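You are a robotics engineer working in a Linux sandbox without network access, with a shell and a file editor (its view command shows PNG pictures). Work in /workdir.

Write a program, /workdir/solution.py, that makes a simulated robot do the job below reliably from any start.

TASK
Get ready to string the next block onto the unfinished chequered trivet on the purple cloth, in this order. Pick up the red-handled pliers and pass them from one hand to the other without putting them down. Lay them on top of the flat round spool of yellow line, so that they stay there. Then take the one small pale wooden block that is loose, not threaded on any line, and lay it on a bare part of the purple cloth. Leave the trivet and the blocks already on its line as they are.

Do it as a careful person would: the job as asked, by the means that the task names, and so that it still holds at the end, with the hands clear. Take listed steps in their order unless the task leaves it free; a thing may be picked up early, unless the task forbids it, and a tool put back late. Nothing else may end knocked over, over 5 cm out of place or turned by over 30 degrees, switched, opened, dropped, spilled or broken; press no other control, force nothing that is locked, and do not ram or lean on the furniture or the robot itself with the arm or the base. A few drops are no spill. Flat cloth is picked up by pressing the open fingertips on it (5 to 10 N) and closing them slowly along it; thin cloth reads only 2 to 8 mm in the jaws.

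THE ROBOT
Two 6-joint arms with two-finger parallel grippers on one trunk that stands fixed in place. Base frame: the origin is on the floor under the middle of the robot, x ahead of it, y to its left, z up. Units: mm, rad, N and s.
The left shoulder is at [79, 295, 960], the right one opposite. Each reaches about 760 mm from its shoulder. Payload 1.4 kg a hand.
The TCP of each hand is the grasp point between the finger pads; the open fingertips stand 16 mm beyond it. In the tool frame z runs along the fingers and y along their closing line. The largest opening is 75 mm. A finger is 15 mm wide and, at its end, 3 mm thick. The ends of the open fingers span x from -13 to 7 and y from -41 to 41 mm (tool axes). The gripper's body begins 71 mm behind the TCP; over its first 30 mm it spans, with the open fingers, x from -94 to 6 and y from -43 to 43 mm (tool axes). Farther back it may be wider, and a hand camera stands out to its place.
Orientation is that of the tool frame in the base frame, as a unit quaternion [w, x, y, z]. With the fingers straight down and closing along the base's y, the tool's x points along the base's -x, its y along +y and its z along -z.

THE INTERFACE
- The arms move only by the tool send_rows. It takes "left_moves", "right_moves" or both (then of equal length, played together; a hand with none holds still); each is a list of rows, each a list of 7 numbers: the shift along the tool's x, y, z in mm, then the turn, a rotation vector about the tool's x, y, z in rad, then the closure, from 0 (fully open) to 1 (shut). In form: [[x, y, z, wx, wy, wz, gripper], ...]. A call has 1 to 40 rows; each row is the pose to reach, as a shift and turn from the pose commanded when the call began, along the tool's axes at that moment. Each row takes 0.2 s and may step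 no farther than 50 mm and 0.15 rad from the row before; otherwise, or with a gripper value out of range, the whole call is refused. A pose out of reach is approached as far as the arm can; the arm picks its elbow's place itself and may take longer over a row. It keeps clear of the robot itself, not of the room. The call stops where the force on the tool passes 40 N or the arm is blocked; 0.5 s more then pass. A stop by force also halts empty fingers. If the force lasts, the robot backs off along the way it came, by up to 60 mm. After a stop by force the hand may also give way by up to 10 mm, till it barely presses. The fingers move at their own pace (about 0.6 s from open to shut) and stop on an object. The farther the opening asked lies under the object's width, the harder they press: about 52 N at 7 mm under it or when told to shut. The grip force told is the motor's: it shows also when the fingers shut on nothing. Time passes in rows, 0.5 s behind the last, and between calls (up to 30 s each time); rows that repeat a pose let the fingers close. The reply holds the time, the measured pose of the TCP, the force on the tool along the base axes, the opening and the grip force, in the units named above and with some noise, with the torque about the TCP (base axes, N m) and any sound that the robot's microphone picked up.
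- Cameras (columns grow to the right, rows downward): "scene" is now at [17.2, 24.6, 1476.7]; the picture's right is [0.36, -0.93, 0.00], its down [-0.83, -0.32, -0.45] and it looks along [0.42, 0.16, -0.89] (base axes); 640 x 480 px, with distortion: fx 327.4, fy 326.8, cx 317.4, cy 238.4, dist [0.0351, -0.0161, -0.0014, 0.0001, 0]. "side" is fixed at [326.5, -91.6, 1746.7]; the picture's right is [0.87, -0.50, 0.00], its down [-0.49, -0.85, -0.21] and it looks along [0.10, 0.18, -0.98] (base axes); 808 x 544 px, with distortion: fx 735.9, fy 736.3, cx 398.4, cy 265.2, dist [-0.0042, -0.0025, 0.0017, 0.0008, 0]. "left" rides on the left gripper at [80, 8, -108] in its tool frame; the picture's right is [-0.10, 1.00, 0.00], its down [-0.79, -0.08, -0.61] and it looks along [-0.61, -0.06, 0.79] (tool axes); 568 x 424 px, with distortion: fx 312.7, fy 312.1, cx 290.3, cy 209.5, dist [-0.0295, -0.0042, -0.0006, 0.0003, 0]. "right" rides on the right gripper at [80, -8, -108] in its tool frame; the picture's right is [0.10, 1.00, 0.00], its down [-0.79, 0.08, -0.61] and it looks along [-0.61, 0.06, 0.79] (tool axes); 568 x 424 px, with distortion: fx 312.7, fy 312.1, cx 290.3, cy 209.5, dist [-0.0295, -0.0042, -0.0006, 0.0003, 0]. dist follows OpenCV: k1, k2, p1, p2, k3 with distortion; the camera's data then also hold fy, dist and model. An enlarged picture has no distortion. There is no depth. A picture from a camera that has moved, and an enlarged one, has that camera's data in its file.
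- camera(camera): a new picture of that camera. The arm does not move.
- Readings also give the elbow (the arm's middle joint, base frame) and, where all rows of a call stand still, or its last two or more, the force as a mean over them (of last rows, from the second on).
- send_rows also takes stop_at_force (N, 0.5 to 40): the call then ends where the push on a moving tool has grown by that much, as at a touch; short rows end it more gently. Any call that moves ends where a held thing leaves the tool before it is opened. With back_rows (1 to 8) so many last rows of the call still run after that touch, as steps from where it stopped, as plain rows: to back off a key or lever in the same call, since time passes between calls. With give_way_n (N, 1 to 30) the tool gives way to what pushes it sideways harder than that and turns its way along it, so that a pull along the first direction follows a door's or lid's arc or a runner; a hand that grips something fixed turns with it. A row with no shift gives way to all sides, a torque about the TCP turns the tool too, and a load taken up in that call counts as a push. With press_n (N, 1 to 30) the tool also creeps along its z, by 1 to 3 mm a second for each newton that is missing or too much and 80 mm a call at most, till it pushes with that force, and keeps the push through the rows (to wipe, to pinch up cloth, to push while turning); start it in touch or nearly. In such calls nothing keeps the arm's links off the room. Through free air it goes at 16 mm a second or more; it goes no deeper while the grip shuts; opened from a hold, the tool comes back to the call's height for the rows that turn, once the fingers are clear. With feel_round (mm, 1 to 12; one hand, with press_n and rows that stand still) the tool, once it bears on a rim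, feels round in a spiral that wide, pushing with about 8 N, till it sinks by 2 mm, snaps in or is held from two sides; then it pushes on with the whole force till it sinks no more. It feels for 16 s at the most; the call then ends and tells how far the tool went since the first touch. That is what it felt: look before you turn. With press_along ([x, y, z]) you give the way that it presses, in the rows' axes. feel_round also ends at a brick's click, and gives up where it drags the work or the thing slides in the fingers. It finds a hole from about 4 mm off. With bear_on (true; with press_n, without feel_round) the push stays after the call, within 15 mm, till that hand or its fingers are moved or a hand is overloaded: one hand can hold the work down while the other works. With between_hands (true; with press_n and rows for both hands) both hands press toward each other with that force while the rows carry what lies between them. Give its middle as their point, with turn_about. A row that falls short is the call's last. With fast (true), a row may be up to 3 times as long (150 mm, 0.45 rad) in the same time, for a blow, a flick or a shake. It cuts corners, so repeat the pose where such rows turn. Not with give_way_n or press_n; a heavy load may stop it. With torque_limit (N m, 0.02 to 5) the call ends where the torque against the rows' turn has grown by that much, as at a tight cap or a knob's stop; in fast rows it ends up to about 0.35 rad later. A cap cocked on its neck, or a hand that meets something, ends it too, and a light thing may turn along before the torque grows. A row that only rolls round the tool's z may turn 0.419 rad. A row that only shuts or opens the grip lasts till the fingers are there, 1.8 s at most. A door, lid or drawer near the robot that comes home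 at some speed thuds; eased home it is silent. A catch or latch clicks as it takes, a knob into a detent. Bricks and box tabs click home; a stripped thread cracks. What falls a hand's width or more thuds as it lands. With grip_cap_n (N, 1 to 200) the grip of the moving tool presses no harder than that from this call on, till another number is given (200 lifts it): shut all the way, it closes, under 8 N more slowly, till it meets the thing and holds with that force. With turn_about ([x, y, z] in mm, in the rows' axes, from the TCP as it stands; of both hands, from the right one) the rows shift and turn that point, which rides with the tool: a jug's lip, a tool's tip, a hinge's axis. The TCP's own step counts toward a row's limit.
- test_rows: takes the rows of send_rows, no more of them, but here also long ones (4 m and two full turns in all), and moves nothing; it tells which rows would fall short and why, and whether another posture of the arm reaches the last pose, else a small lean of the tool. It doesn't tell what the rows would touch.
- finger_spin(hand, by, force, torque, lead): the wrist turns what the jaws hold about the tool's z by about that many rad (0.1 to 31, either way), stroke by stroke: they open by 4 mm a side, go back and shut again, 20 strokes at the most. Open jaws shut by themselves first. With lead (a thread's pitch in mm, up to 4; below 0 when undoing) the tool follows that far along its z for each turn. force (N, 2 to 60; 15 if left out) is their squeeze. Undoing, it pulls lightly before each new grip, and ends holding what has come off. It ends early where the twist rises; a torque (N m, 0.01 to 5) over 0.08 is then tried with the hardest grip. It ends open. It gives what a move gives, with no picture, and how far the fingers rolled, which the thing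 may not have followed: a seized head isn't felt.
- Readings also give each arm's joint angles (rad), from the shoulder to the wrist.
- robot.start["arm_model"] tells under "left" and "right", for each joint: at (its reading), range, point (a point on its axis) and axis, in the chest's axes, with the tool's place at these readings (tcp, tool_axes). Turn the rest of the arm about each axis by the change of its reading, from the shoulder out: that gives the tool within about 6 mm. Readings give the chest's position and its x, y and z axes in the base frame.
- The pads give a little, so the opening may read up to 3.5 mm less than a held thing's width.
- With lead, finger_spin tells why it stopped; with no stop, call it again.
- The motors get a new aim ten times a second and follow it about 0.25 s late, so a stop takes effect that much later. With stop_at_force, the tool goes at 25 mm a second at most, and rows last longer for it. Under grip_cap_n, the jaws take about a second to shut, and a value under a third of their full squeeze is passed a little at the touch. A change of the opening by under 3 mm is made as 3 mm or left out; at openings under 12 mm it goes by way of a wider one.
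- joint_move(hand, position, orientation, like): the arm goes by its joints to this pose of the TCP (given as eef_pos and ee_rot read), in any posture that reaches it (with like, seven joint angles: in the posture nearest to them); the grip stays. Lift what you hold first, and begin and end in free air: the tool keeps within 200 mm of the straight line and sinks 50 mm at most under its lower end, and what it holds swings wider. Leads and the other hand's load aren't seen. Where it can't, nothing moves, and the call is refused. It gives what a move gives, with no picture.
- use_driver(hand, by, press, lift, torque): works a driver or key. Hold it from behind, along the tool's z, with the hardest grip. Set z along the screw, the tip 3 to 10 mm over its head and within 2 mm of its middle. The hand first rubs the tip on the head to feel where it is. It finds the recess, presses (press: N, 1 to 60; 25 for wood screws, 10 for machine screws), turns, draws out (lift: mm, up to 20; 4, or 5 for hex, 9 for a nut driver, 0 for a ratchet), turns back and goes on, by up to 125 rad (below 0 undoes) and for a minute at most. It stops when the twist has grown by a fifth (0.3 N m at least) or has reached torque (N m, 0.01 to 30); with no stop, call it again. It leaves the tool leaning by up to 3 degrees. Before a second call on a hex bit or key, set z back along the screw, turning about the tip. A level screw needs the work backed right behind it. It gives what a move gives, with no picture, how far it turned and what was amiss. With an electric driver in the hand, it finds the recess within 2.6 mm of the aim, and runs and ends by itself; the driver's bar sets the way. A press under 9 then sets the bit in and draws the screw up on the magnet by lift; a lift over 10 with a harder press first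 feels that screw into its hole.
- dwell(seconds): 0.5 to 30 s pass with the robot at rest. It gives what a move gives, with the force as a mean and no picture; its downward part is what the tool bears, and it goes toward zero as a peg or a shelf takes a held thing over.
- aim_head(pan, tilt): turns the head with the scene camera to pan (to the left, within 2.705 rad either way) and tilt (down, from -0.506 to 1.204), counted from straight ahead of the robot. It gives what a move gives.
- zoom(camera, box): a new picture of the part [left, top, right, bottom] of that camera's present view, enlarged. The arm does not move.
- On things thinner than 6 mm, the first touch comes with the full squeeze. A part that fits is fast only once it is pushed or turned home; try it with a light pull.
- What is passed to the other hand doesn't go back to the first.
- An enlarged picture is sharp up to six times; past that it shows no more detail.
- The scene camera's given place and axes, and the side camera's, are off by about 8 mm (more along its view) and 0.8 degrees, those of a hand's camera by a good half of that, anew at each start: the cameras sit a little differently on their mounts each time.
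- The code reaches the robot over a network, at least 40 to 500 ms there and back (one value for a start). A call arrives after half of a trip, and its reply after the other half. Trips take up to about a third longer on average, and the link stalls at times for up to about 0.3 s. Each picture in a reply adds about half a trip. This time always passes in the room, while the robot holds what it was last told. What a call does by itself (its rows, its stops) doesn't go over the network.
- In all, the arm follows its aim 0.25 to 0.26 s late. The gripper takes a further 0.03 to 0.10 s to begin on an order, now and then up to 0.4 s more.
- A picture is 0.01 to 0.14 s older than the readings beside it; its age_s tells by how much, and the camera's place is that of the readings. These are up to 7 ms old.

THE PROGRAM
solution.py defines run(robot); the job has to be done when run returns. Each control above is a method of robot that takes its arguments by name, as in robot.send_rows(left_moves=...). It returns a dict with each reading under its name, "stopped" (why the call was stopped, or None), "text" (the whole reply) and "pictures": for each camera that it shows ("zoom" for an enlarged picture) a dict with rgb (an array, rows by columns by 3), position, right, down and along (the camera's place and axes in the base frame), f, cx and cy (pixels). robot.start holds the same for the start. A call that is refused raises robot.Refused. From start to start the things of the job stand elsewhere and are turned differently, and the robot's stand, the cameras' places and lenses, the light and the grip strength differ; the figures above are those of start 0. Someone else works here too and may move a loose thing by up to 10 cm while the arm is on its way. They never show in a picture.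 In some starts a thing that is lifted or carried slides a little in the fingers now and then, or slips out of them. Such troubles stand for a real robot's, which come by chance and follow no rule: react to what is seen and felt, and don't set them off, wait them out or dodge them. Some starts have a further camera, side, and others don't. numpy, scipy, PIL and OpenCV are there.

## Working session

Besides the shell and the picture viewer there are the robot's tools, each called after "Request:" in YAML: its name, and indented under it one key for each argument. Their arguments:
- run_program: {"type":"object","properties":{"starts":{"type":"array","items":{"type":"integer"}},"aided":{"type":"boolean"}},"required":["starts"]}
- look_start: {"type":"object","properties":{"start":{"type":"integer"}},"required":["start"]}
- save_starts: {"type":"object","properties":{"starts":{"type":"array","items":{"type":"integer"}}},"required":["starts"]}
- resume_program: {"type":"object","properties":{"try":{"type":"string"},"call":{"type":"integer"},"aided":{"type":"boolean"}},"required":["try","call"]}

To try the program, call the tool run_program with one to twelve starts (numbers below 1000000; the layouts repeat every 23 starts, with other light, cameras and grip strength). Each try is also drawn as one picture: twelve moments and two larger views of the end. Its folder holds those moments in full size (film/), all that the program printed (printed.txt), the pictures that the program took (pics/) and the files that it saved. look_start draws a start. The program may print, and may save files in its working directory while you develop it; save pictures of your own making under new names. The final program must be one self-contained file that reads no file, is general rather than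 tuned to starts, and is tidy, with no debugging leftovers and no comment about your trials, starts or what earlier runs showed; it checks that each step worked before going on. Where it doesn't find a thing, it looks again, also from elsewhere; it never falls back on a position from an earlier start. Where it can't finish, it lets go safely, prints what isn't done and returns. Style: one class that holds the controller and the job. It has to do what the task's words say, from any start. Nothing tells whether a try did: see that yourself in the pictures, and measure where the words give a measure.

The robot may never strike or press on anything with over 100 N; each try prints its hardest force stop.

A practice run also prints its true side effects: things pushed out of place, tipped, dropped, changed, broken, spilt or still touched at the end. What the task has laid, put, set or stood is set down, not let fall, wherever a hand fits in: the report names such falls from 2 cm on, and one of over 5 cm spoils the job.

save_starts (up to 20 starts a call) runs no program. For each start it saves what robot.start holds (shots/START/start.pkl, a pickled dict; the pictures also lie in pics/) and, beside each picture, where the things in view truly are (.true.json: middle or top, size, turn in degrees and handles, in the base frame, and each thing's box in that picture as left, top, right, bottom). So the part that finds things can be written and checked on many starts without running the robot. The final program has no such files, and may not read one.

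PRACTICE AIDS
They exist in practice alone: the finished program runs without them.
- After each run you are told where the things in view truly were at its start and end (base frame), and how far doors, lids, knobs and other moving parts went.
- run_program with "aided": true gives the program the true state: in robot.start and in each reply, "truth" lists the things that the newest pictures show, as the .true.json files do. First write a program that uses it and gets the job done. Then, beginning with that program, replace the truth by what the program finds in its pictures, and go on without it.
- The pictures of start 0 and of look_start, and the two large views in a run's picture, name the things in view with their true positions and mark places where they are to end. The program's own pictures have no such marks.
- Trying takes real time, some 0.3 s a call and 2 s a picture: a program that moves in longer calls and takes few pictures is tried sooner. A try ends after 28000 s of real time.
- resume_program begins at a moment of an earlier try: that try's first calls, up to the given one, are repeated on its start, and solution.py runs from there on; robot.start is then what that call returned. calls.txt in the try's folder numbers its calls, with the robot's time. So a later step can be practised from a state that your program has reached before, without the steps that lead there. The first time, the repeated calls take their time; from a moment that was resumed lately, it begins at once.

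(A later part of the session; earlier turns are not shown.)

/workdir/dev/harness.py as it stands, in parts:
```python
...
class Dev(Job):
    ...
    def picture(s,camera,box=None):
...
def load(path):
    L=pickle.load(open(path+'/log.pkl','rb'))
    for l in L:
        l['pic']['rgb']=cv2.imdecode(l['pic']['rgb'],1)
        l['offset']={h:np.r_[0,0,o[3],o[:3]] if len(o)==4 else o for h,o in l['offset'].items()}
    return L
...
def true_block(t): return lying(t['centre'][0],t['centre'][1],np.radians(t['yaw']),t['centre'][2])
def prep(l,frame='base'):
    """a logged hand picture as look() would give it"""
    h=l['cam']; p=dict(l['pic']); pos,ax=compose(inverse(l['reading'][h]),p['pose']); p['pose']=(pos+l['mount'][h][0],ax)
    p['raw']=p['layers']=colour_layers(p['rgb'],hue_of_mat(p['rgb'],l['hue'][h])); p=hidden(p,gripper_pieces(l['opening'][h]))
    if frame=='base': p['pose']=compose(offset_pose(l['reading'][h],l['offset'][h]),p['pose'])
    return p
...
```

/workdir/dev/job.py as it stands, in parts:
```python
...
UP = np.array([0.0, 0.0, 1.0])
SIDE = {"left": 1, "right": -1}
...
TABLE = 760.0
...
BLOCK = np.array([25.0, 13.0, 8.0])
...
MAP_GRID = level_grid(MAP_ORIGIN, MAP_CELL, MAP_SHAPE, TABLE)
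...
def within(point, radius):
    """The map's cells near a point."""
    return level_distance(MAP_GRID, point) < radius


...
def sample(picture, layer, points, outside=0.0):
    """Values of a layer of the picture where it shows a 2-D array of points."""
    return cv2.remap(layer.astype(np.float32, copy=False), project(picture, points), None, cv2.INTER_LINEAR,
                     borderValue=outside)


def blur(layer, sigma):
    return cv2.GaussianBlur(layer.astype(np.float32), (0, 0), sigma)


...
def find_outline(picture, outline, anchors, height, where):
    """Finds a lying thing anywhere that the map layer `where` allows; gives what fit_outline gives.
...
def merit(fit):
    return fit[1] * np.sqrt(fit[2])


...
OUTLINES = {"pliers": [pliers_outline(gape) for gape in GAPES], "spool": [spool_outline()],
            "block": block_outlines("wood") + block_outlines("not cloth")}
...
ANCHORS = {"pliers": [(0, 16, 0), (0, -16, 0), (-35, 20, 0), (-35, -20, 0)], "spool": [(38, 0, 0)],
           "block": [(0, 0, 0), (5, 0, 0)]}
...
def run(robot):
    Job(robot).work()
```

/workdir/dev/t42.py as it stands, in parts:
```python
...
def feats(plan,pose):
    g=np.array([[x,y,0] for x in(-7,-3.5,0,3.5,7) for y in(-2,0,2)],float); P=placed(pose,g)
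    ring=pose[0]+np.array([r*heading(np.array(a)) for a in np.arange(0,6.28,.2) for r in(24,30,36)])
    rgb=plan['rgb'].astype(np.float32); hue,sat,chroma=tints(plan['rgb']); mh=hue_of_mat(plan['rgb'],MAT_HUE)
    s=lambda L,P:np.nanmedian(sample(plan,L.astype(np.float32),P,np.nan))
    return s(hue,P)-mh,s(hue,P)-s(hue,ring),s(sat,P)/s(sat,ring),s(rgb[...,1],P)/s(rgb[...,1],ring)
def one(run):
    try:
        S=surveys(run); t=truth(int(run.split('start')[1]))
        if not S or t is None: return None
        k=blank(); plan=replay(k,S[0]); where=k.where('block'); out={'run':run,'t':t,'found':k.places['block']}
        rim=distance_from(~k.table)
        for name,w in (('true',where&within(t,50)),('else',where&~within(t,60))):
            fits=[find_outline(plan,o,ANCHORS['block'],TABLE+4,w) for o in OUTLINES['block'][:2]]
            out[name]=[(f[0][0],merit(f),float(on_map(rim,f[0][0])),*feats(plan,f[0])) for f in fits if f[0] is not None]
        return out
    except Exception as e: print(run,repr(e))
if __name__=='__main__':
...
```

```bash
cd /workdir && OMP_NUM_THREADS=1 timeout 570 python dev/t42.py && cat > dev/t43.py <<'E'
import pickle,numpy as np
R=pickle.load(open('/workdir/dev/t42.pkl','rb'))
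T=np.array([max(r['true'],key=lambda f:f[1])[1:] for r in R if r['true']]); 
T0=np.array([r['true'][0][1:] for r in R if r['true']])
print('true n',len(T),'cols: merit rim hue dhue satr greenr'); print(np.percentile(T,[0,5,50,95,100],axis=0).round(2)); print('broad merit',np.percentile(T0[:,0],[0,5,25,50]).round(2))
F=sorted([(f[1],r['run'],f[0][:2].round(),np.round(f[2:],2),round(max([g[1] for g in r['true']]+[0]),2)) for r in R if r['else'] for f in [max(r['else'],key=lambda f:f[1])]],key=lambda x:-x[0])
for f in F[:25]: print('%.2f'%f[0],*f[1:])
print([r['run'] for r in R if not r['found'] or np.hypot(*(r['found'][0]-r['t'])[:2])>50])
print('map error',np.percentile([np.hypot(*(r['true'][0][0]-r['t'])[:2]) for r in R if r['true']],[50,75,90,95,100]).round())
E
python dev/t43.py
```

```text
017_start15 error("OpenCV(4.12.0) /io/opencv/modules/imgproc/src/imgwarp.cpp:1821: error: (-215:Assertion failed) ((map1.type() == CV_32FC2 || map1.type() == CV_16SC2) && map2.empty()) || (map1.type() == CV_32FC1 && map2.type() == CV_32FC1) in function 'remap'\n")
015_start16 error("OpenCV(4.12.0) /io/opencv/modules/imgproc/src/imgwarp.cpp:1821: error: (-215:Assertion failed) ((map1.type() == CV_32FC2 || map1.type() == CV_16SC2) && map2.empty()) || (map1.type() == CV_32FC1 && map2.type() == CV_32FC1) in function 'remap'\n")
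015_start17 error("OpenCV(4.12.0) /io/opencv/modules/imgproc/src/imgwarp.cpp:1821: error: (-215:Assertion failed) ((map1.type() == CV_32FC2 || map1.type() == CV_16SC2) && map2.empty()) || (map1.type() == CV_32FC1 && map2.type() == CV_32FC1) in function 'remap'\n")
017_start0 error("OpenCV(4.12.0) /io/opencv/modules/imgproc/src/imgwarp.cpp:1821: error: (-215:Assertion failed) ((map1.type() == CV_32FC2 || map1.type() == CV_16SC2) && map2.empty()) || (map1.type() == CV_32FC1 && map2.type() == CV_32FC1) in function 'remap'\n")
019_start1 error("OpenCV(4.12.0) /io/opencv/modules/imgproc/src/imgwarp.cpp:1821: error: (-215:Assertion failed) ((map1.type() == CV_32FC2 || map1.type() == CV_16SC2) && map2.empty()) || (map1.type() == CV_32FC1 && map2.type() == CV_32FC1) in function 'remap'\n")
019_start18 error("OpenCV(4.12.0) /io/opencv/modules/imgproc/src/imgwarp.cpp:1821: error: (-215:Assertion failed) ((map1.type() == CV_32FC2 || map1.type() == CV_16SC2) && map2.empty()) || (map1.type() == CV_32FC1 && map2.type() == CV_32FC1) in function 'remap'\n")
019_start19 error("OpenCV(4.12.0) /io/opencv/modules/imgproc/src/imgwarp.cpp:1821: error: (-215:Assertion failed) ((map1.type() == CV_32FC2 || map1.type() == CV_16SC2) && map2.empty()) || (map1.type() == CV_32FC1 && map2.type() == CV_32FC1) in function 'remap'\n")
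019_start2 error("OpenCV(4.12.0) /io/opencv/modules/imgproc/src/imgwarp.cpp:1821: error: (-215:Assertion failed) ((map1.type() == CV_32FC2 || map1.type() == CV_16SC2) && map2.empty()) || (map1.type() == CV_32FC1 && map2.type() == CV_32FC1) in function 'remap'\n")
019_start20 error("OpenCV(4.12.0) /io/opencv/modules/imgproc/src/imgwarp.cpp:1821: error: (-215:Assertion failed) ((map1.type() == CV_32FC2 || map1.type() == CV_16SC2) && map2.empty()) || (map1.type() == CV_32FC1 && map2.type() == CV_32FC1) in function 'remap'\n")
019_start21 error("OpenCV(4.12.0) /io/opencv/modules/imgproc/src/imgwarp.cpp:1821: error: (-215:Assertion failed) ((map1.type() == CV_32FC2 || map1.type() == CV_16SC2) && map2.empty()) || (map1.type() == CV_32FC1 && map2.type() == CV_32FC1) in function 'remap'\n")
019_start22 error("OpenCV(4.12.0) /io/opencv/modules/imgproc/src/imgwarp.cpp:1821: error: (-215:Assertion failed) ((map1.type() == CV_32FC2 || map1.type() == CV_16SC2) && map2.empty()) || (map1.type() == CV_32FC1 && map2.type() == CV_32FC1) in function 'remap'\n")
020_start100 error("OpenCV(4.12.0) /io/opencv/modules/imgproc/src/imgwarp.cpp:1821: error: (-215:Assertion failed) ((map1.type() == CV_32FC2 || map1.type() == CV_16SC2) && map2.empty()) || (map1.type() == CV_32FC1 && map2.type() == CV_32FC1) in function 'remap'\n")
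021_start113 error("OpenCV(4.12.0) /io/opencv/modules/imgproc/src/imgwarp.cpp:1821: error: (-215:Assertion failed) ((map1.type() == CV_32FC2 || map1.type() == CV_16SC2) && map2.empty()) || (map1.type() == CV_32FC1 && map2.type() == CV_32FC1) in function 'remap'\n")
021_start114 error("OpenCV(4.12.0) /io/opencv/modules/imgproc/src/imgwarp.cpp:1821: error: (-215:Assertion failed) ((map1.type() == CV_32FC2 || map1.type() == CV_16SC2) && map2.empty()) || (map1.type() == CV_32FC1 && map2.type() == CV_32FC1) in function 'remap'\n")
021_start115 error("OpenCV(4.12.0) /io/opencv/modules/imgproc/src/imgwarp.cpp:1821: error: (-215:Assertion failed) ((map1.type() == CV_32FC2 || map1.type() == CV_16SC2) && map2.empty()) || (map1.type() == CV_32FC1 && map2.type() == CV_32FC1) in function 'remap'\n")
021_start116 error("OpenCV(4.12.0) /io/opencv/modules/imgproc/src/imgwarp.cpp:1821: error: (-215:Assertion failed) ((map1.type() == CV_32FC2 || map1.type() == CV_16SC2) && map2.empty()) || (map1.type() == CV_32FC1 && map2.type() == CV_32FC1) in function 'remap'\n")
022_start117 error("OpenCV(4.12.0) /io/opencv/modules/imgproc/src/imgwarp.cpp:1821: error: (-215:Assertion failed) ((map1.type() == CV_32FC2 || map1.type() == CV_16SC2) && map2.empty()) || (map1.type() == CV_32FC1 && map2.type() == CV_32FC1) in function 'remap'\n")
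022_start118 error("OpenCV(4.12.0) /io/opencv/modules/imgproc/src/imgwarp.cpp:1821: error: (-215:Assertion failed) ((map1.type() == CV_32FC2 || map1.type() == CV_16SC2) && map2.empty()) || (map1.type() == CV_32FC1 && map2.type() == CV_32FC1) in function 'remap'\n")
023_start119 error("OpenCV(4.12.0) /io/opencv/modules/imgproc/src/imgwarp.cpp:1821: error: (-215:Assertion failed) ((map1.type() == CV_32FC2 || map1.type() == CV_16SC2) && map2.empty()) || (map1.type() == CV_32FC1 && map2.type() == CV_32FC1) in function 'remap'\n")
024_start120 error("OpenCV(4.12.0) /io/opencv/modules/imgproc/src/imgwarp.cpp:1821: error: (-215:Assertion failed) ((map1.type() == CV_32FC2 || map1.type() == CV_16SC2) && map2.empty()) || (map1.type() == CV_32FC1 && map2.type() == CV_32FC1) in function 'remap'\n")
022_start121 error("OpenCV(4.12.0) /io/opencv/modules/imgproc/src/imgwarp.cpp:1821: error: (-215:Assertion failed) ((map1.type() == CV_32FC2 || map1.type() == CV_16SC2) && map2.empty()) || (map1.type() == CV_32FC1 && map2.type() == CV_32FC1) in function 'remap'\n")
022_start122 error("OpenCV(4.12.0) /io/opencv/modules/imgproc/src/imgwarp.cpp:1821: error: (-215:Assertion failed) ((map1.type() == CV_32FC2 || map1.type() == CV_16SC2) && map2.empty()) || (map1.type() == CV_32FC1 && map2.type() == CV_32FC1) in function 'remap'\n")
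023_start123 error("OpenCV(4.12.0) /io/opencv/modules/imgproc/src/imgwarp.cpp:1821: error: (-215:Assertion failed) ((map1.type() == CV_32FC2 || map1.type() == CV_16SC2) && map2.empty()) || (map1.type() == CV_32FC1 && map2.type() == CV_32FC1) in function 'remap'\n")
023_start124 error("OpenCV(4.12.0) /io/opencv/modules/imgproc/src/imgwarp.cpp:1821: error: (-215:Assertion failed) ((map1.type() == CV_32FC2 || map1.type() == CV_16SC2) && map2.empty()) || (map1.type() == CV_32FC1 && map2.type() == CV_32FC1) in function 'remap'\n")
023_start125 error("OpenCV(4.12.0) /io/opencv/modules/imgproc/src/imgwarp.cpp:1821: error: (-215:Assertion failed) ((map1.type() == CV_32FC2 || map1.type() == CV_16SC2) && map2.empty()) || (map1.type() == CV_32FC1 && map2.type() == CV_32FC1) in function 'remap'\n")
023_start126 error("OpenCV(4.12.0) /io/opencv/modules/imgproc/src/imgwarp.cpp:1821: error: (-215:Assertion failed) ((map1.type() == CV_32FC2 || map1.type() == CV_16SC2) && map2.empty()) || (map1.type() == CV_32FC1 && map2.type() == CV_32FC1) in function 'remap'\n")
023_start127 error("OpenCV(4.12.0) /io/opencv/modules/imgproc/src/imgwarp.cpp:1821: error: (-215:Assertion failed) ((map1.type() == CV_32FC2 || map1.type() == CV_16SC2) && map2.empty()) || (map1.type() == CV_32FC1 && map2.type() == CV_32FC1) in function 'remap'\n")
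023_start128 error("OpenCV(4.12.0) /io/opencv/modules/imgproc/src/imgwarp.cpp:1821: error: (-215:Assertion failed) ((map1.type() == CV_32FC2 || map1.type() == CV_16SC2) && map2.empty()) || (map1.type() == CV_32FC1 && map2.type() == CV_32FC1) in function 'remap'\n")
023_start129 error("OpenCV(4.12.0) /io/opencv/modules/imgproc/src/imgwarp.cpp:1821: error: (-215:Assertion failed) ((map1.type() == CV_32FC2 || map1.type() == CV_16SC2) && map2.empty()) || (map1.type() == CV_32FC1 && map2.type() == CV_32FC1) in function 'remap'\n")
023_start130 error("OpenCV(4.12.0) /io/opencv/modules/imgproc/src/imgwarp.cpp:1821: error: (-215:Assertion failed) ((map1.type() == CV_32FC2 || map1.type() == CV_16SC2) && map2.empty()) || (map1.type() == CV_32FC1 && map2.type() == CV_32FC1) in function 'remap'\n")
025_start131 error("OpenCV(4.12.0) /io/opencv/modules/imgproc/src/imgwarp.cpp:1821: error: (-215:Assertion failed) ((map1.type() == CV_32FC2 || map1.type() == CV_16SC2) && map2.empty()) || (map1.type() == CV_32FC1 && map2.type() == CV_32FC1) in function 'remap'\n")013_start3 error("OpenCV(4.12.0) /io/opencv/modules/imgproc/src/imgwarp.cpp:1821: error: (-215:Assertion failed) ((map1.type() == CV_32FC2 || map1.type() == CV_16SC2) && map2.empty()) || (map1.type() == CV_32FC1 && map2.type() == CV_32FC1) in function 'remap'\n")
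013_start5 error("OpenCV(4.12.0) /io/opencv/modules/imgproc/src/imgwarp.cpp:1821: error: (-215:Assertion failed) ((map1.type() == CV_32FC2 || map1.type() == CV_16SC2) && map2.empty()) || (map1.type() == CV_32FC1 && map2.type() == CV_32FC1) in function 'remap'\n")
013_start8 error("OpenCV(4.12.0) /io/opencv/modules/imgproc/src/imgwarp.cpp:1821: error: (-215:Assertion failed) ((map1.type() == CV_32FC2 || map1.type() == CV_16SC2) && map2.empty()) || (map1.type() == CV_32FC1 && map2.type() == CV_32FC1) in function 'remap'\n")
013_start7 error("OpenCV(4.12.0) /io/opencv/modules/imgproc/src/imgwarp.cpp:1821: error: (-215:Assertion failed) ((map1.type() == CV_32FC2 || map1.type() == CV_16SC2) && map2.empty()) || (map1.type() == CV_32FC1 && map2.type() == CV_32FC1) in function 'remap'\n")
014_start10 error("OpenCV(4.12.0) /io/opencv/modules/imgproc/src/imgwarp.cpp:1821: error: (-215:Assertion failed) ((map1.type() == CV_32FC2 || map1.type() == CV_16SC2) && map2.empty()) || (map1.type() == CV_32FC1 && map2.type() == CV_32FC1) in function 'remap'\n")
014_start11 error("OpenCV(4.12.0) /io/opencv/modules/imgproc/src/imgwarp.cpp:1821: error: (-215:Assertion failed) ((map1.type() == CV_32FC2 || map1.type() == CV_16SC2) && map2.empty()) || (map1.type() == CV_32FC1 && map2.type() == CV_32FC1) in function 'remap'\n")
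017_start12 error("OpenCV(4.12.0) /io/opencv/modules/imgproc/src/imgwarp.cpp:1821: error: (-215:Assertion failed) ((map1.type() == CV_32FC2 || map1.type() == CV_16SC2) && map2.empty()) || (map1.type() == CV_32FC1 && map2.type() == CV_32FC1) in function 'remap'\n")
014_start4 error("OpenCV(4.12.0) /io/opencv/modules/imgproc/src/imgwarp.cpp:1821: error: (-215:Assertion failed) ((map1.type() == CV_32FC2 || map1.type() == CV_16SC2) && map2.empty()) || (map1.type() == CV_32FC1 && map2.type() == CV_32FC1) in function 'remap'\n")
014_start6 error("OpenCV(4.12.0) /io/opencv/modules/imgproc/src/imgwarp.cpp:1821: error: (-215:Assertion failed) ((map1.type() == CV_32FC2 || map1.type() == CV_16SC2) && map2.empty()) || (map1.type() == CV_32FC1 && map2.type() == CV_32FC1) in function 'remap'\n")
014_start9 error("OpenCV(4.12.0) /io/opencv/modules/imgproc/src/imgwarp.cpp:1821: error: (-215:Assertion failed) ((map1.type() == CV_32FC2 || map1.type() == CV_16SC2) && map2.empty()) || (map1.type() == CV_32FC1 && map2.type() == CV_32FC1) in function 'remap'\n")
017_start13 error("OpenCV(4.12.0) /io/opencv/modules/imgproc/src/imgwarp.cpp:1821: error: (-215:Assertion failed) ((map1.type() == CV_32FC2 || map1.type() == CV_16SC2) && map2.empty()) || (map1.type() == CV_32FC1 && map2.type() == CV_32FC1) in function 'remap'\n")
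015_start14 error("OpenCV(4.12.0) /io/opencv/modules/imgproc/src/imgwarp.cpp:1821: error: (-215:Assertion failed) ((map1.type() == CV_32FC2 || map1.type() == CV_16SC2) && map2.empty()) || (map1.type() == CV_32FC1 && map2.type() == CV_32FC1) in function 'remap'\n")
020_start101 error("OpenCV(4.12.0) /io/opencv/modules/imgproc/src/imgwarp.cpp:1821: error: (-215:Assertion failed) ((map1.type() == CV_32FC2 || map1.type() == CV_16SC2) && map2.empty()) || (map1.type() == CV_32FC1 && map2.type() == CV_32FC1) in function 'remap'\n")
020_start102 error("OpenCV(4.12.0) /io/opencv/modules/imgproc/src/imgwarp.cpp:1821: error: (-215:Assertion failed) ((map1.type() == CV_32FC2 || map1.type() == CV_16SC2) && map2.empty()) || (map1.type() == CV_32FC1 && map2.type() == CV_32FC1) in function 'remap'\n")
020_start103 error("OpenCV(4.12.0) /io/opencv/modules/imgproc/src/imgwarp.cpp:1821: error: (-215:Assertion failed) ((map1.type() == CV_32FC2 || map1.type() == CV_16SC2) && map2.empty()) || (map1.type() == CV_32FC1 && map2.type() == CV_32FC1) in function 'remap'\n")
020_start104 error("OpenCV(4.12.0) /io/opencv/modules/imgproc/src/imgwarp.cpp:1821: error: (-215:Assertion failed) ((map1.type() == CV_32FC2 || map1.type() == CV_16SC2) && map2.empty()) || (map1.type() == CV_32FC1 && map2.type() == CV_32FC1) in function 'remap'\n")
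020_start105 error("OpenCV(4.12.0) /io/opencv/modules/imgproc/src/imgwarp.cpp:1821: error: (-215:Assertion failed) ((map1.type() == CV_32FC2 || map1.type() == CV_16SC2) && map2.empty()) || (map1.type() == CV_32FC1 && map2.type() == CV_32FC1) in function 'remap'\n")
022_start106 error("OpenCV(4.12.0) /io/opencv/modules/imgproc/src/imgwarp.cpp:1821: error: (-215:Assertion failed) ((map1.type() == CV_32FC2 || map1.type() == CV_16SC2) && map2.empty()) || (map1.type() == CV_32FC1 && map2.type() == CV_32FC1) in function 'remap'\n")
021_start107 error("OpenCV(4.12.0) /io/opencv/modules/imgproc/src/imgwarp.cpp:1821: error: (-215:Assertion failed) ((map1.type() == CV_32FC2 || map1.type() == CV_16SC2) && map2.empty()) || (map1.type() == CV_32FC1 && map2.type() == CV_32FC1) in function 'remap'\n")
021_start108 error("OpenCV(4.12.0) /io/opencv/modules/imgproc/src/imgwarp.cpp:1821: error: (-215:Assertion failed) ((map1.type() == CV_32FC2 || map1.type() == CV_16SC2) && map2.empty()) || (map1.type() == CV_32FC1 && map2.type() == CV_32FC1) in function 'remap'\n")
021_start109 error("OpenCV(4.12.0) /io/opencv/modules/imgproc/src/imgwarp.cpp:1821: error: (-215:Assertion failed) ((map1.type() == CV_32FC2 || map1.type() == CV_16SC2) && map2.empty()) || (map1.type() == CV_32FC1 && map2.type() == CV_32FC1) in function 'remap'\n")
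021_start110 error("OpenCV(4.12.0) /io/opencv/modules/imgproc/src/imgwarp.cpp:1821: error: (-215:Assertion failed) ((map1.type() == CV_32FC2 || map1.type() == CV_16SC2) && map2.empty()) || (map1.type() == CV_32FC1 && map2.type() == CV_32FC1) in function 'remap'\n")
021_start111 error("OpenCV(4.12.0) /io/opencv/modules/imgproc/src/imgwarp.cpp:1821: error: (-215:Assertion failed) ((map1.type() == CV_32FC2 || map1.type() == CV_16SC2) && map2.empty()) || (map1.type() == CV_32FC1 && map2.type() == CV_32FC1) in function 'remap'\n")
022_start112 error("OpenCV(4.12.0) /io/opencv/modules/imgproc/src/imgwarp.cpp:1821: error: (-215:Assertion failed) ((map1.type() == CV_32FC2 || map1.type() == CV_16SC2) && map2.empty()) || (map1.type() == CV_32FC1 && map2.type() == CV_32FC1) in function 'remap'\n")
025_start137 error("OpenCV(4.12.0) /io/opencv/modules/imgproc/src/imgwarp.cpp:1821: error: (-215:Assertion failed) ((map1.type() == CV_32FC2 || map1.type() == CV_16SC2) && map2.empty()) || (map1.type() == CV_32FC1 && map2.type() == CV_32FC1) in function 'remap'\n")
025_start138 error("OpenCV(4.12.0) /io/opencv/modules/imgproc/src/imgwarp.cpp:1821: error: (-215:Assertion failed) ((map1.type() == CV_32FC2 || map1.type() == CV_16SC2) && map2.empty()) || (map1.type() == CV_32FC1 && map2.type() == CV_32FC1) in function 'remap'\n")
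025_start139 error("OpenCV(4.12.0) /io/opencv/modules/imgproc/src/imgwarp.cpp:1821: error: (-215:Assertion failed) ((map1.type() == CV_32FC2 || map1.type() == CV_16SC2) && map2.empty()) || (map1.type() == CV_32FC1 && map2.type() == CV_32FC1) in function 'remap'\n")
025_start140 error("OpenCV(4.12.0) /io/opencv/modules/imgproc/src/imgwarp.cpp:1821: error: (-215:Assertion failed) ((map1.type() == CV_32FC2 || map1.type() == CV_16SC2) && map2.empty()) || (map1.type() == CV_32FC1 && map2.type() == CV_32FC1) in function 'remap'\n")
025_start141 error("OpenCV(4.12.0) /io/opencv/modules/imgproc/src/imgwarp.cpp:1821: error: (-215:Assertion failed) ((map1.type() == CV_32FC2 || map1.type() == CV_16SC2) && map2.empty()) || (map1.type() == CV_32FC1 && map2.type() == CV_32FC1) in function 'remap'\n")
025_start142 error("OpenCV(4.12.0) /io/opencv/modules/imgproc/src/imgwarp.cpp:1821: error: (-215:Assertion failed) ((map1.type() == CV_32FC2 || map1.type() == CV_16SC2) && map2.empty()) || (map1.type() == CV_32FC1 && map2.type() == CV_32FC1) in function 'remap'\n")
026_start143 error("OpenCV(4.12.0) /io/opencv/modules/imgproc/src/imgwarp.cpp:1821: error: (-215:Assertion failed) ((map1.type() == CV_32FC2 || map1.type() == CV_16SC2) && map2.empty()) || (map1.type() == CV_32FC1 && map2.type() == CV_32FC1) in function 'remap'\n")
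025_start132 error("OpenCV(4.12.0) /io/opencv/modules/imgproc/src/imgwarp.cpp:1821: error: (-215:Assertion failed) ((map1.type() == CV_32FC2 || map1.type() == CV_16SC2) && map2.empty()) || (map1.type() == CV_32FC1 && map2.type() == CV_32FC1) in function 'remap'\n")
025_start133 error("OpenCV(4.12.0) /io/opencv/modules/imgproc/src/imgwarp.cpp:1821: error: (-215:Assertion failed) ((map1.type() == CV_32FC2 || map1.type() == CV_16SC2) && map2.empty()) || (map1.type() == CV_32FC1 && map2.type() == CV_32FC1) in function 'remap'\n")
025_start134 error("OpenCV(4.12.0) /io/opencv/modules/imgproc/src/imgwarp.cpp:1821: error: (-215:Assertion failed) ((map1.type() == CV_32FC2 || map1.type() == CV_16SC2) && map2.empty()) || (map1.type() == CV_32FC1 && map2.type() == CV_32FC1) in function 'remap'\n")
025_start135 error("OpenCV(4.12.0) /io/opencv/modules/imgproc/src/imgwarp.cpp:1821: error: (-215:Assertion failed) ((map1.type() == CV_32FC2 || map1.type() == CV_16SC2) && map2.empty()) || (map1.type() == CV_32FC1 && map2.type() == CV_32FC1) in function 'remap'\n")
025_start136 error("OpenCV(4.12.0) /io/opencv/modules/imgproc/src/imgwarp.cpp:1821: error: (-215:Assertion failed) ((map1.type() == CV_32FC2 || map1.type() == CV_16SC2) && map2.empty()) || (map1.type() == CV_32FC1 && map2.type() == CV_32FC1) in function 'remap'\n")
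026_start149 error("OpenCV(4.12.0) /io/opencv/modules/imgproc/src/imgwarp.cpp:1821: error: (-215:Assertion failed) ((map1.type() == CV_32FC2 || map1.type() == CV_16SC2) && map2.empty()) || (map1.type() == CV_32FC1 && map2.type() == CV_32FC1) in function 'remap'\n")
026_start150 error("OpenCV(4.12.0) /io/opencv/modules/imgproc/src/imgwarp.cpp:1821: error: (-215:Assertion failed) ((map1.type() == CV_32FC2 || map1.type() == CV_16SC2) && map2.empty()) || (map1.type() == CV_32FC1 && map2.type() == CV_32FC1) in function 'remap'\n")
026_start151 error("OpenCV(4.12.0) /io/opencv/modules/imgproc/src/imgwarp.cpp:1821: error: (-215:Assertion failed) ((map1.type() == CV_32FC2 || map1.type() == CV_16SC2) && map2.empty()) || (map1.type() == CV_32FC1 && map2.type() == CV_32FC1) in function 'remap'\n")
026_start152 error("OpenCV(4.12.0) /io/opencv/modules/imgproc/src/imgwarp.cpp:1821: error: (-215:Assertion failed) ((map1.type() == CV_32FC2 || map1.type() == CV_16SC2) && map2.empty()) || (map1.type() == CV_32FC1 && map2.type() == CV_32FC1) in function 'remap'\n")
026_start153 error("OpenCV(4.12.0) /io/opencv/modules/imgproc/src/imgwarp.cpp:1821: error: (-215:Assertion failed) ((map1.type() == CV_32FC2 || map1.type() == CV_16SC2) && map2.empty()) || (map1.type() == CV_32FC1 && map2.type() == CV_32FC1) in function 'remap'\n")
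026_start154 error("OpenCV(4.12.0) /io/opencv/modules/imgproc/src/imgwarp.cpp:1821: error: (-215:Assertion failed) ((map1.type() == CV_32FC2 || map1.type() == CV_16SC2) && map2.empty()) || (map1.type() == CV_32FC1 && map2.type() == CV_32FC1) in function 'remap'\n")
027_start155 error("OpenCV(4.12.0) /io/opencv/modules/imgproc/src/imgwarp.cpp:1821: error: (-215:Assertion failed) ((map1.type() == CV_32FC2 || map1.type() == CV_16SC2) && map2.empty()) || (map1.type() == CV_32FC1 && map2.type() == CV_32FC1) in function 'remap'\n")
027_start156 error("OpenCV(4.12.0) /io/opencv/modules/imgproc/src/imgwarp.cpp:1821: error: (-215:Assertion failed) ((map1.type() == CV_32FC2 || map1.type() == CV_16SC2) && map2.empty()) || (map1.type() == CV_32FC1 && map2.type() == CV_32FC1) in function 'remap'\n")
027_start157 error("OpenCV(4.12.0) /io/opencv/modules/imgproc/src/imgwarp.cpp:1821: error: (-215:Assertion failed) ((map1.type() == CV_32FC2 || map1.type() == CV_16SC2) && map2.empty()) || (map1.type() == CV_32FC1 && map2.type() == CV_32FC1) in function 'remap'\n")
027_start158 error("OpenCV(4.12.0) /io/opencv/modules/imgproc/src/imgwarp.cpp:1821: error: (-215:Assertion failed) ((map1.type() == CV_32FC2 || map1.type() == CV_16SC2) && map2.empty()) || (map1.type() == CV_32FC1 && map2.type() == CV_32FC1) in function 'remap'\n")
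027_start159 error("OpenCV(4.12.0) /io/opencv/modules/imgproc/src/imgwarp.cpp:1821: error: (-215:Assertion failed) ((map1.type() == CV_32FC2 || map1.type() == CV_16SC2) && map2.empty()) || (map1.type() == CV_32FC1 && map2.type() == CV_32FC1) in function 'remap'\n")
027_start160 error("OpenCV(4.12.0) /io/opencv/modules/imgproc/src/imgwarp.cpp:1821: error: (-215:Assertion failed) ((map1.type() == CV_32FC2 || map1.type() == CV_16SC2) && map2.empty()) || (map1.type() == CV_32FC1 && map2.type() == CV_32FC1) in function 'remap'\n")

026_start144 error("OpenCV(4.12.0) /io/opencv/modules/imgproc/src/imgwarp.cpp:1821: error: (-215:Assertion failed) ((map1.type() == CV_32FC2 || map1.type() == CV_16SC2) && map2.empty()) || (map1.type() == CV_32FC1 && map2.type() == CV_32FC1) in function 'remap'\n")
026_start145 error("OpenCV(4.12.0) /io/opencv/modules/imgproc/src/imgwarp.cpp:1821: error: (-215:Assertion failed) ((map1.type() == CV_32FC2 || map1.type() == CV_16SC2) && map2.empty()) || (map1.type() == CV_32FC1 && map2.type() == CV_32FC1) in function 'remap'\n")
026_start146 error("OpenCV(4.12.0) /io/opencv/modules/imgproc/src/imgwarp.cpp:1821: error: (-215:Assertion failed) ((map1.type() == CV_32FC2 || map1.type() == CV_16SC2) && map2.empty()) || (map1.type() == CV_32FC1 && map2.type() == CV_32FC1) in function 'remap'\n")
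026_start147 error("OpenCV(4.12.0) /io/opencv/modules/imgproc/src/imgwarp.cpp:1821: error: (-215:Assertion failed) ((map1.type() == CV_32FC2 || map1.type() == CV_16SC2) && map2.empty()) || (map1.type() == CV_32FC1 && map2.type() == CV_32FC1) in function 'remap'\n")
026_start148 error("OpenCV(4.12.0) /io/opencv/modules/imgproc/src/imgwarp.cpp:1821: error: (-215:Assertion failed) ((map1.type() == CV_32FC2 || map1.type() == CV_16SC2) && map2.empty()) || (map1.type() == CV_32FC1 && map2.type() == CV_32FC1) in function 'remap'\n")
027_start161 error("OpenCV(4.12.0) /io/opencv/modules/imgproc/src/imgwarp.cpp:1821: error: (-215:Assertion failed) ((map1.type() == CV_32FC2 || map1.type() == CV_16SC2) && map2.empty()) || (map1.type() == CV_32FC1 && map2.type() == CV_32FC1) in function 'remap'\n")
027_start162 error("OpenCV(4.12.0) /io/opencv/modules/imgproc/src/imgwarp.cpp:1821: error: (-215:Assertion failed) ((map1.type() == CV_32FC2 || map1.type() == CV_16SC2) && map2.empty()) || (map1.type() == CV_32FC1 && map2.type() == CV_32FC1) in function 'remap'\n")
027_start163 error("OpenCV(4.12.0) /io/opencv/modules/imgproc/src/imgwarp.cpp:1821: error: (-215:Assertion failed) ((map1.type() == CV_32FC2 || map1.type() == CV_16SC2) && map2.empty()) || (map1.type() == CV_32FC1 && map2.type() == CV_32FC1) in function 'remap'\n")
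027_start164 error("OpenCV(4.12.0) /io/opencv/modules/imgproc/src/imgwarp.cpp:1821: error: (-215:Assertion failed) ((map1.type() == CV_32FC2 || map1.type() == CV_16SC2) && map2.empty()) || (map1.type() == CV_32FC1 && map2.type() == CV_32FC1) in function 'remap'\n")
027_start165 error("OpenCV(4.12.0) /io/opencv/modules/imgproc/src/imgwarp.cpp:1821: error: (-215:Assertion failed) ((map1.type() == CV_32FC2 || map1.type() == CV_16SC2) && map2.empty()) || (map1.type() == CV_32FC1 && map2.type() == CV_32FC1) in function 'remap'\n")
0
true n 0 cols: merit rim hue dhue satr greenrTraceback (most recent call last):
  File "/workdir/dev/t43.py", line 5, in <module>
    print('true n',len(T),'cols: merit rim hue dhue satr greenr'); print(np.percentile(T,[0,5,50,95,100],axis=0).round(2)); print('broad merit',np.percentile(T0[:,0],[0,5,25,50]).round(2))
                                                                         ~~~~~~~~~~~~~^^^^^^^^^^^^^^^^^^^^^^^^^^
    return _quantile_unchecked(
        a, q, axis, out, overwrite_input, method, keepdims, weights)
    return _ureduce(a,
                    func=_quantile_ureduce_func,
    ...<5 lines>...
                    overwrite_input=overwrite_input,
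                    method=method)
    r = func(a, **kwargs)
    result = _quantile(arr,
                       quantiles=q,
    ...<2 lines>...
                       out=out,
                       weights=wgt)
    slices_having_nans = np.isnan(arr[-1, ...])
                                  ~~~^^^^^^^^^
IndexError: index -1 is out of bounds for axis 0 with size 0
```

```bash
cd /workdir && sed -i 's/sample(plan,L.astype(np.float32),P,np.nan)/sample(plan,L.astype(np.float32),P[None],np.nan)/; s/print(run,repr(e))/print(run,repr(e)[:60])/' dev/t42.py && python -c "
import sys; sys.path.insert(0,'dev')
from t42 import *
r=one('027_start155'); print(r['true'],r['else'])" 2>&1 | tail -3 | cut -c1-900 && (OMP_NUM_THREADS=1 timeout 550 python dev/t42.py | tail -3) && python dev/t43.py 2>&1 | tail -40
```

```text
[(array([741.41,  70.08, 764.  ]), np.float64(0.8771488509585403), 219.59304809570312, np.float32(21.92321), np.float32(21.352016), np.float32(0.6667545), np.float32(2.644742)), (array([738.48,  69.02, 764.  ]), np.float64(0.995236042519345), 221.99307250976562, np.float32(21.251945), np.float32(20.710361), np.float32(0.6615806), np.float32(2.664847))] [(array([442.35, -54.37, 764.  ]), np.float64(0.8687535572865851), 31.4999942779541, np.float32(20.027603), np.float32(22.800531), np.float32(1.2902471), np.float32(1.5209566)), (array([ 852.23, -313.9 ,  764.  ]), np.float64(0.7740988915626842), 0.0, np.float32(15.933765), np.float32(8.507107), np.float32(1.2698765), np.float32(0.7520551))]
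89
true n 89 cols: merit rim hue dhue satr greenr
[[  0.82 200.99   9.61   9.21   0.66   2.54]
 [  0.91 221.1   11.1   10.39   0.72   2.63]
 [  0.98 301.49  12.64  12.02   0.78   2.8 ]
 [  0.99 379.74  14.84  13.83   0.83   3.02]
 [  1.   410.31  21.25  20.71   0.84   3.12]]
broad merit [0.81 0.9  0.95 0.97]
0.98 024_start120 [655. 143.] [375.87  12.38  11.08   0.78   2.67] 0.98
0.87 027_start155 [442. -54.] [31.5  20.03 22.8   1.29  1.52] 1.0
0.82 023_start130 [246. -42.] [18.    9.68 12.19  1.57  1.04] 1.0
0.82 021_start107 [ 484. -225.] [265.5   11.82   9.33   1.17   1.13] 0.97
0.80 017_start15 [248. -42.] [21.   10.91 13.78  1.72  1.29] 0.98
0.79 026_start153 [ 493. -221.] [270.    12.92  10.84   1.24   1.  ] 0.97
0.75 020_start105 [485.  -8.] [170.97  11.11  10.1    0.88   1.21] 0.99
0.74 023_start119 [ 434. -110.] [62.03  8.42  7.67  1.12  1.42] 0.99
0.74 025_start134 [ 445. -135.] [57.57  8.67  7.77  1.13  1.27] 0.99
0.73 015_start14 [771. 668.] [206.45   9.8    9.51   0.84   1.25] 0.95
0.72 021_start108 [ 446. -134.] [61.13 10.5   9.55  1.14  1.36] 0.98
0.71 026_start144 [ 446. -117.] [36.57  9.41  8.41  1.12  1.36] 0.96
0.70 017_start13 [ 434. -126.] [57.9   8.59  8.24  1.12  1.41] 0.99
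0.69 019_start18 [ 761. -267.] [40.45 17.51 17.23  0.9   2.03] 0.99
0.68 027_start160 [484. -80.] [56.7   8.27  7.31  1.11  1.44] 0.99
0.68 020_start101 [417. -63.] [43.78  8.3   8.68  1.19  1.29] 0.99
0.68 023_start129 [264. -66.] [ 2.1   8.84 14.35  1.7   1.55] 1.0
0.68 026_start154 [ 441. -123.] [60.    8.4   7.79  1.12  1.38] 0.99
0.68 026_start152 [ 633. -275.] [53.7  15.73 15.75  0.93  1.95] 0.97
0.67 025_start132 [ 793. -283.] [54.6  17.34 16.57  0.91  1.86] 0.96
0.67 023_start124 [515. -93.] [143.51  10.19   9.45   0.89   1.41] 0.96
0.67 013_start3 [408. -74.] [45.59  9.14 11.23  1.43  1.54] 0.96
0.67 022_start106 [ 642. -311.] [60.   17.31 17.27  0.9   2.1 ] 0.99
0.66 026_start145 [ 752. -293.] [39.25 16.9  16.75  0.9   2.13] 0.96
0.66 019_start22 [ 709. -252.] [55.8  14.67 14.02  0.93  1.97] 0.95
['024_start120', '027_start155']
map error [12. 19. 25. 31. 55.]
```

```bash
cd /workdir && sed -n '/^def sample/,/^def reddish/p;/^def plan_view/,/^def weave_yaw/p;/^def hidden/,/^def gripper_pieces/p' dev/job.py; grep -n "^def " dev/harness.py; grep -n "def handpic\|def lookof\|def picof" -A10 dev/harness.py | head -30; python - <<'E'
import pickle,numpy as np
R=pickle.load(open('/workdir/dev/t42.pkl','rb'))
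print(sorted([(round(float(np.hypot(*(r['true'][0][0]-r['t'])[:2]))),r['run']) for r in R])[-7:])
E
```

```text
def sample(picture, layer, points, outside=0.0):
    """Values of a layer of the picture where it shows a 2-D array of points."""
    return cv2.remap(layer.astype(np.float32, copy=False), project(picture, points), None, cv2.INTER_LINEAR,
                     borderValue=outside)


def blur(layer, sigma):
    return cv2.GaussianBlur(layer.astype(np.float32), (0, 0), sigma)


def grown(mask, radius):
    """A mask grown (or, below 0, shrunk) by so many cells."""
    disc = cv2.getStructuringElement(cv2.MORPH_ELLIPSE, (2 * abs(radius) + 1,) * 2)
    return (cv2.dilate if radius > 0 else cv2.erode)(mask.astype(np.uint8), disc) > 0


def reddish(rgb):
def hidden(picture, pieces):
    """A picture whose layers are unknown behind these convex pieces."""
    return masked(picture, grown(covered(picture["rgb"].shape[:2], [project(picture, piece) for piece in pieces]), 3))


def gripper_pieces(opening):
def plan_view(pictures):
    """Pictures from one place, joined into one that looks straight down and lies on the map's cells."""
    rgb = np.zeros(MAP_SHAPE + (3,), np.float32)
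    for picture in pictures:
        colours = sample(picture, picture["rgb"], MAP_GRID, (np.nan,) * 3)
        rgb = np.where(np.isfinite(colours), colours, rgb)
    eye = pictures[0]["pose"][0]
    cx, cy = (eye[:2] - MAP_ORIGIN) / MAP_CELL
    return {"rgb": rgb, "pose": (eye, np.diag([1.0, 1, -1])), "f": (eye[2] - TABLE) / MAP_CELL, "cx": cx, "cy": cy}


def weave_yaw(plan, mat):
5:def brief(x):
64:def wrap(n,enter,only_false=False):
76:def _laying(s,hand,place,held=None):
81:def dev_run(robot):
85:def load(path):
91:def true_pliers(t):
94:def true_block(t): return lying(t['centre'][0],t['centre'][1],np.radians(t['yaw']),t['centre'][2])
95:def prep(l,frame='base'):
101:def draw(p,outline,pose,im=None,s=1,col=(0,255,0)):
107:def sheet(ims,n,path='/workdir/dev/m1.png'):
113:def planof(L,at):
115:def offline(run,survey=-1):
[(30, '025_start140'), (31, '026_start147'), (32, '026_start143'), (33, '020_start101'), (38, '020_start100'), (41, '027_start155'), (55, '024_start120')]
```

```bash
cd /workdir && sed -n '85,114p' dev/harness.py; cat > dev/t44.py <<'E'
import sys; sys.path.insert(0,'/workdir/dev')
from t41 import *
from multiprocessing import Pool
def ratio(picture):
    green=np.nan_to_num(sample(picture,picture['rgb'][...,1],MAP_GRID+BLOCK[2]/2*UP))
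    return blur(green,2)/np.maximum(cv2.medianBlur(green.astype(np.uint8),41),1)
def one(run):
    try: L=load(run)
    except Exception: return []
    out=[]
    for i,l in enumerate(L):
        T=l.get('T') or {}
        if l.get('cam') not in SIDE or 'pale wooden block' not in T: continue
        t=true_block(T['pale wooden block'])
        if t[0][2]>768 or np.linalg.norm(l['reading'][l['cam']][0]-t[0])>200 or (l['held'][l['cam']]): continue
        p=prep(l)
        fit=max((find_outline(p,o,ANCHORS['block'],TABLE+4,within(t[0],45)) for o in OUTLINES['block'][::2]),key=merit)
        if merit(fit)>0.64:
            r=ratio(p); out.append((round(float(r[within(fit[0][0],5)].max()),2),run[-12:],i,round(float(merit(fit)),2),int(t[0][2])))
    return out
if __name__=='__main__':
    R=sorted(sum(Pool(2).map(one,sorted(glob.glob('/workdir/runs/02[1235]_*'))),[]))
    print(len(R),np.percentile([r[0] for r in R],[0,1,5,25,50,95]).round(2)); print(R[:14])
E
python - <<'E'
import sys; sys.path.insert(0,'/workdir/dev')
from harness import *
L=load('/workdir/runs/025_start142'); print({k:(v if isinstance(v,(str,float,int)) else type(v).__name__) for k,v in L[40].items()})
E
```

```text
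def load(path):
    L=pickle.load(open(path+'/log.pkl','rb'))
    for l in L:
        l['pic']['rgb']=cv2.imdecode(l['pic']['rgb'],1)
        l['offset']={h:np.r_[0,0,o[3],o[:3]] if len(o)==4 else o for h,o in l['offset'].items()}
    return L
def true_pliers(t):
    yaw=np.radians(t['yaw']); v=heading(yaw+np.pi/2); c=np.array(t['centre'],float)
    return lying(*(c+v*8*np.sign((np.array(t['handles'][0])-c)@v))[:2],yaw,c[2])
def true_block(t): return lying(t['centre'][0],t['centre'][1],np.radians(t['yaw']),t['centre'][2])
def prep(l,frame='base'):
    """a logged hand picture as look() would give it"""
    h=l['cam']; p=dict(l['pic']); pos,ax=compose(inverse(l['reading'][h]),p['pose']); p['pose']=(pos+l['mount'][h][0],ax)
    p['raw']=p['layers']=colour_layers(p['rgb'],hue_of_mat(p['rgb'],l['hue'][h])); p=hidden(p,gripper_pieces(l['opening'][h]))
    if frame=='base': p['pose']=compose(offset_pose(l['reading'][h],l['offset'][h]),p['pose'])
    return p
def draw(p,outline,pose,im=None,s=1,col=(0,255,0)):
    if im is None: im=cv2.resize((255*(p['rgb'][...,::-1]/255.)**.75).astype(np.uint8),None,fx=s,fy=s,interpolation=cv2.INTER_CUBIC)
    poses=(pose[0][None],pose[1][None])
    q=dict(p,layers={o[0]:np.zeros((2,2),np.float32) for o in outline})
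    for u in project(p,across_outline(q,outline,poses,[0.])[0])[0]: cv2.circle(im,tuple(int(round(v)) for v in (u+.5)*s-.5),1,col,-1)
    return im
def sheet(ims,n,path='/workdir/dev/m1.png'):
    h=max(i.shape[0] for i in ims); w=max(i.shape[1] for i in ims); ims=[np.pad(i,((0,h-i.shape[0]),(0,w-i.shape[1]),(0,0))) for i in ims]
    while len(ims)%n: ims.append(ims[0]*0)
    cv2.imwrite(path,np.vstack([np.hstack(ims[i:i+n]) for i in range(0,len(ims),n)]))
RUNS=['008_start7','008_start14','008_start15','009_start8','009_start18','009_start30','009_start3']
ID=(np.zeros(3),np.eye(3))
def planof(L,at):
    plan=plan_view([l['pic'] for l in L[at:at+5]]); plan['layers']=colour_layers(plan['rgb'],hue_of_mat(plan['rgb'],11)); return plan
{'cam': 'left', 'tag': 'lay_block/pick_up', 'pic': 'dict', 'time': 375.5, 'truth': 'dict', 'T': 'dict', 'fits': 'list', 'held': 'dict', 'places': 'dict', 'hue': 'dict', 'mount': 'dict', 'reading': 'dict', 'joints': 'dict', 'opening': 'dict', 'offset': 'dict', 'mat_yaw': np.float64(0.799360797413403)}
```

```bash
cd /workdir && OMP_NUM_THREADS=1 timeout 570 python dev/t44.py 2>&1 | tail -5 | cut -c1-1200
```

```text
309 [0.73 1.16 1.63 2.4  2.69 3.2 ]
[(0.73, '025_start140', 38, 0.69, 764), (0.78, '021_start115', 31, 0.66, 764), (1.07, '021_start108', 34, 0.76, 764), (1.16, '022_start122', 36, 0.85, 764), (1.18, '021_start112', 36, 0.76, 764), (1.23, '025_start131', 31, 0.85, 764), (1.35, '025_start133', 36, 0.93, 764), (1.42, '023_start125', 38, 0.98, 764), (1.51, '021_start116', 31, 0.89, 764), (1.53, '025_start134', 16, 0.67, 764), (1.54, '023_start123', 44, 0.95, 764), (1.54, '025_start138', 30, 0.92, 764), (1.56, '023_start127', 39, 0.69, 764), (1.59, '021_start115', 30, 0.73, 764)]
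```

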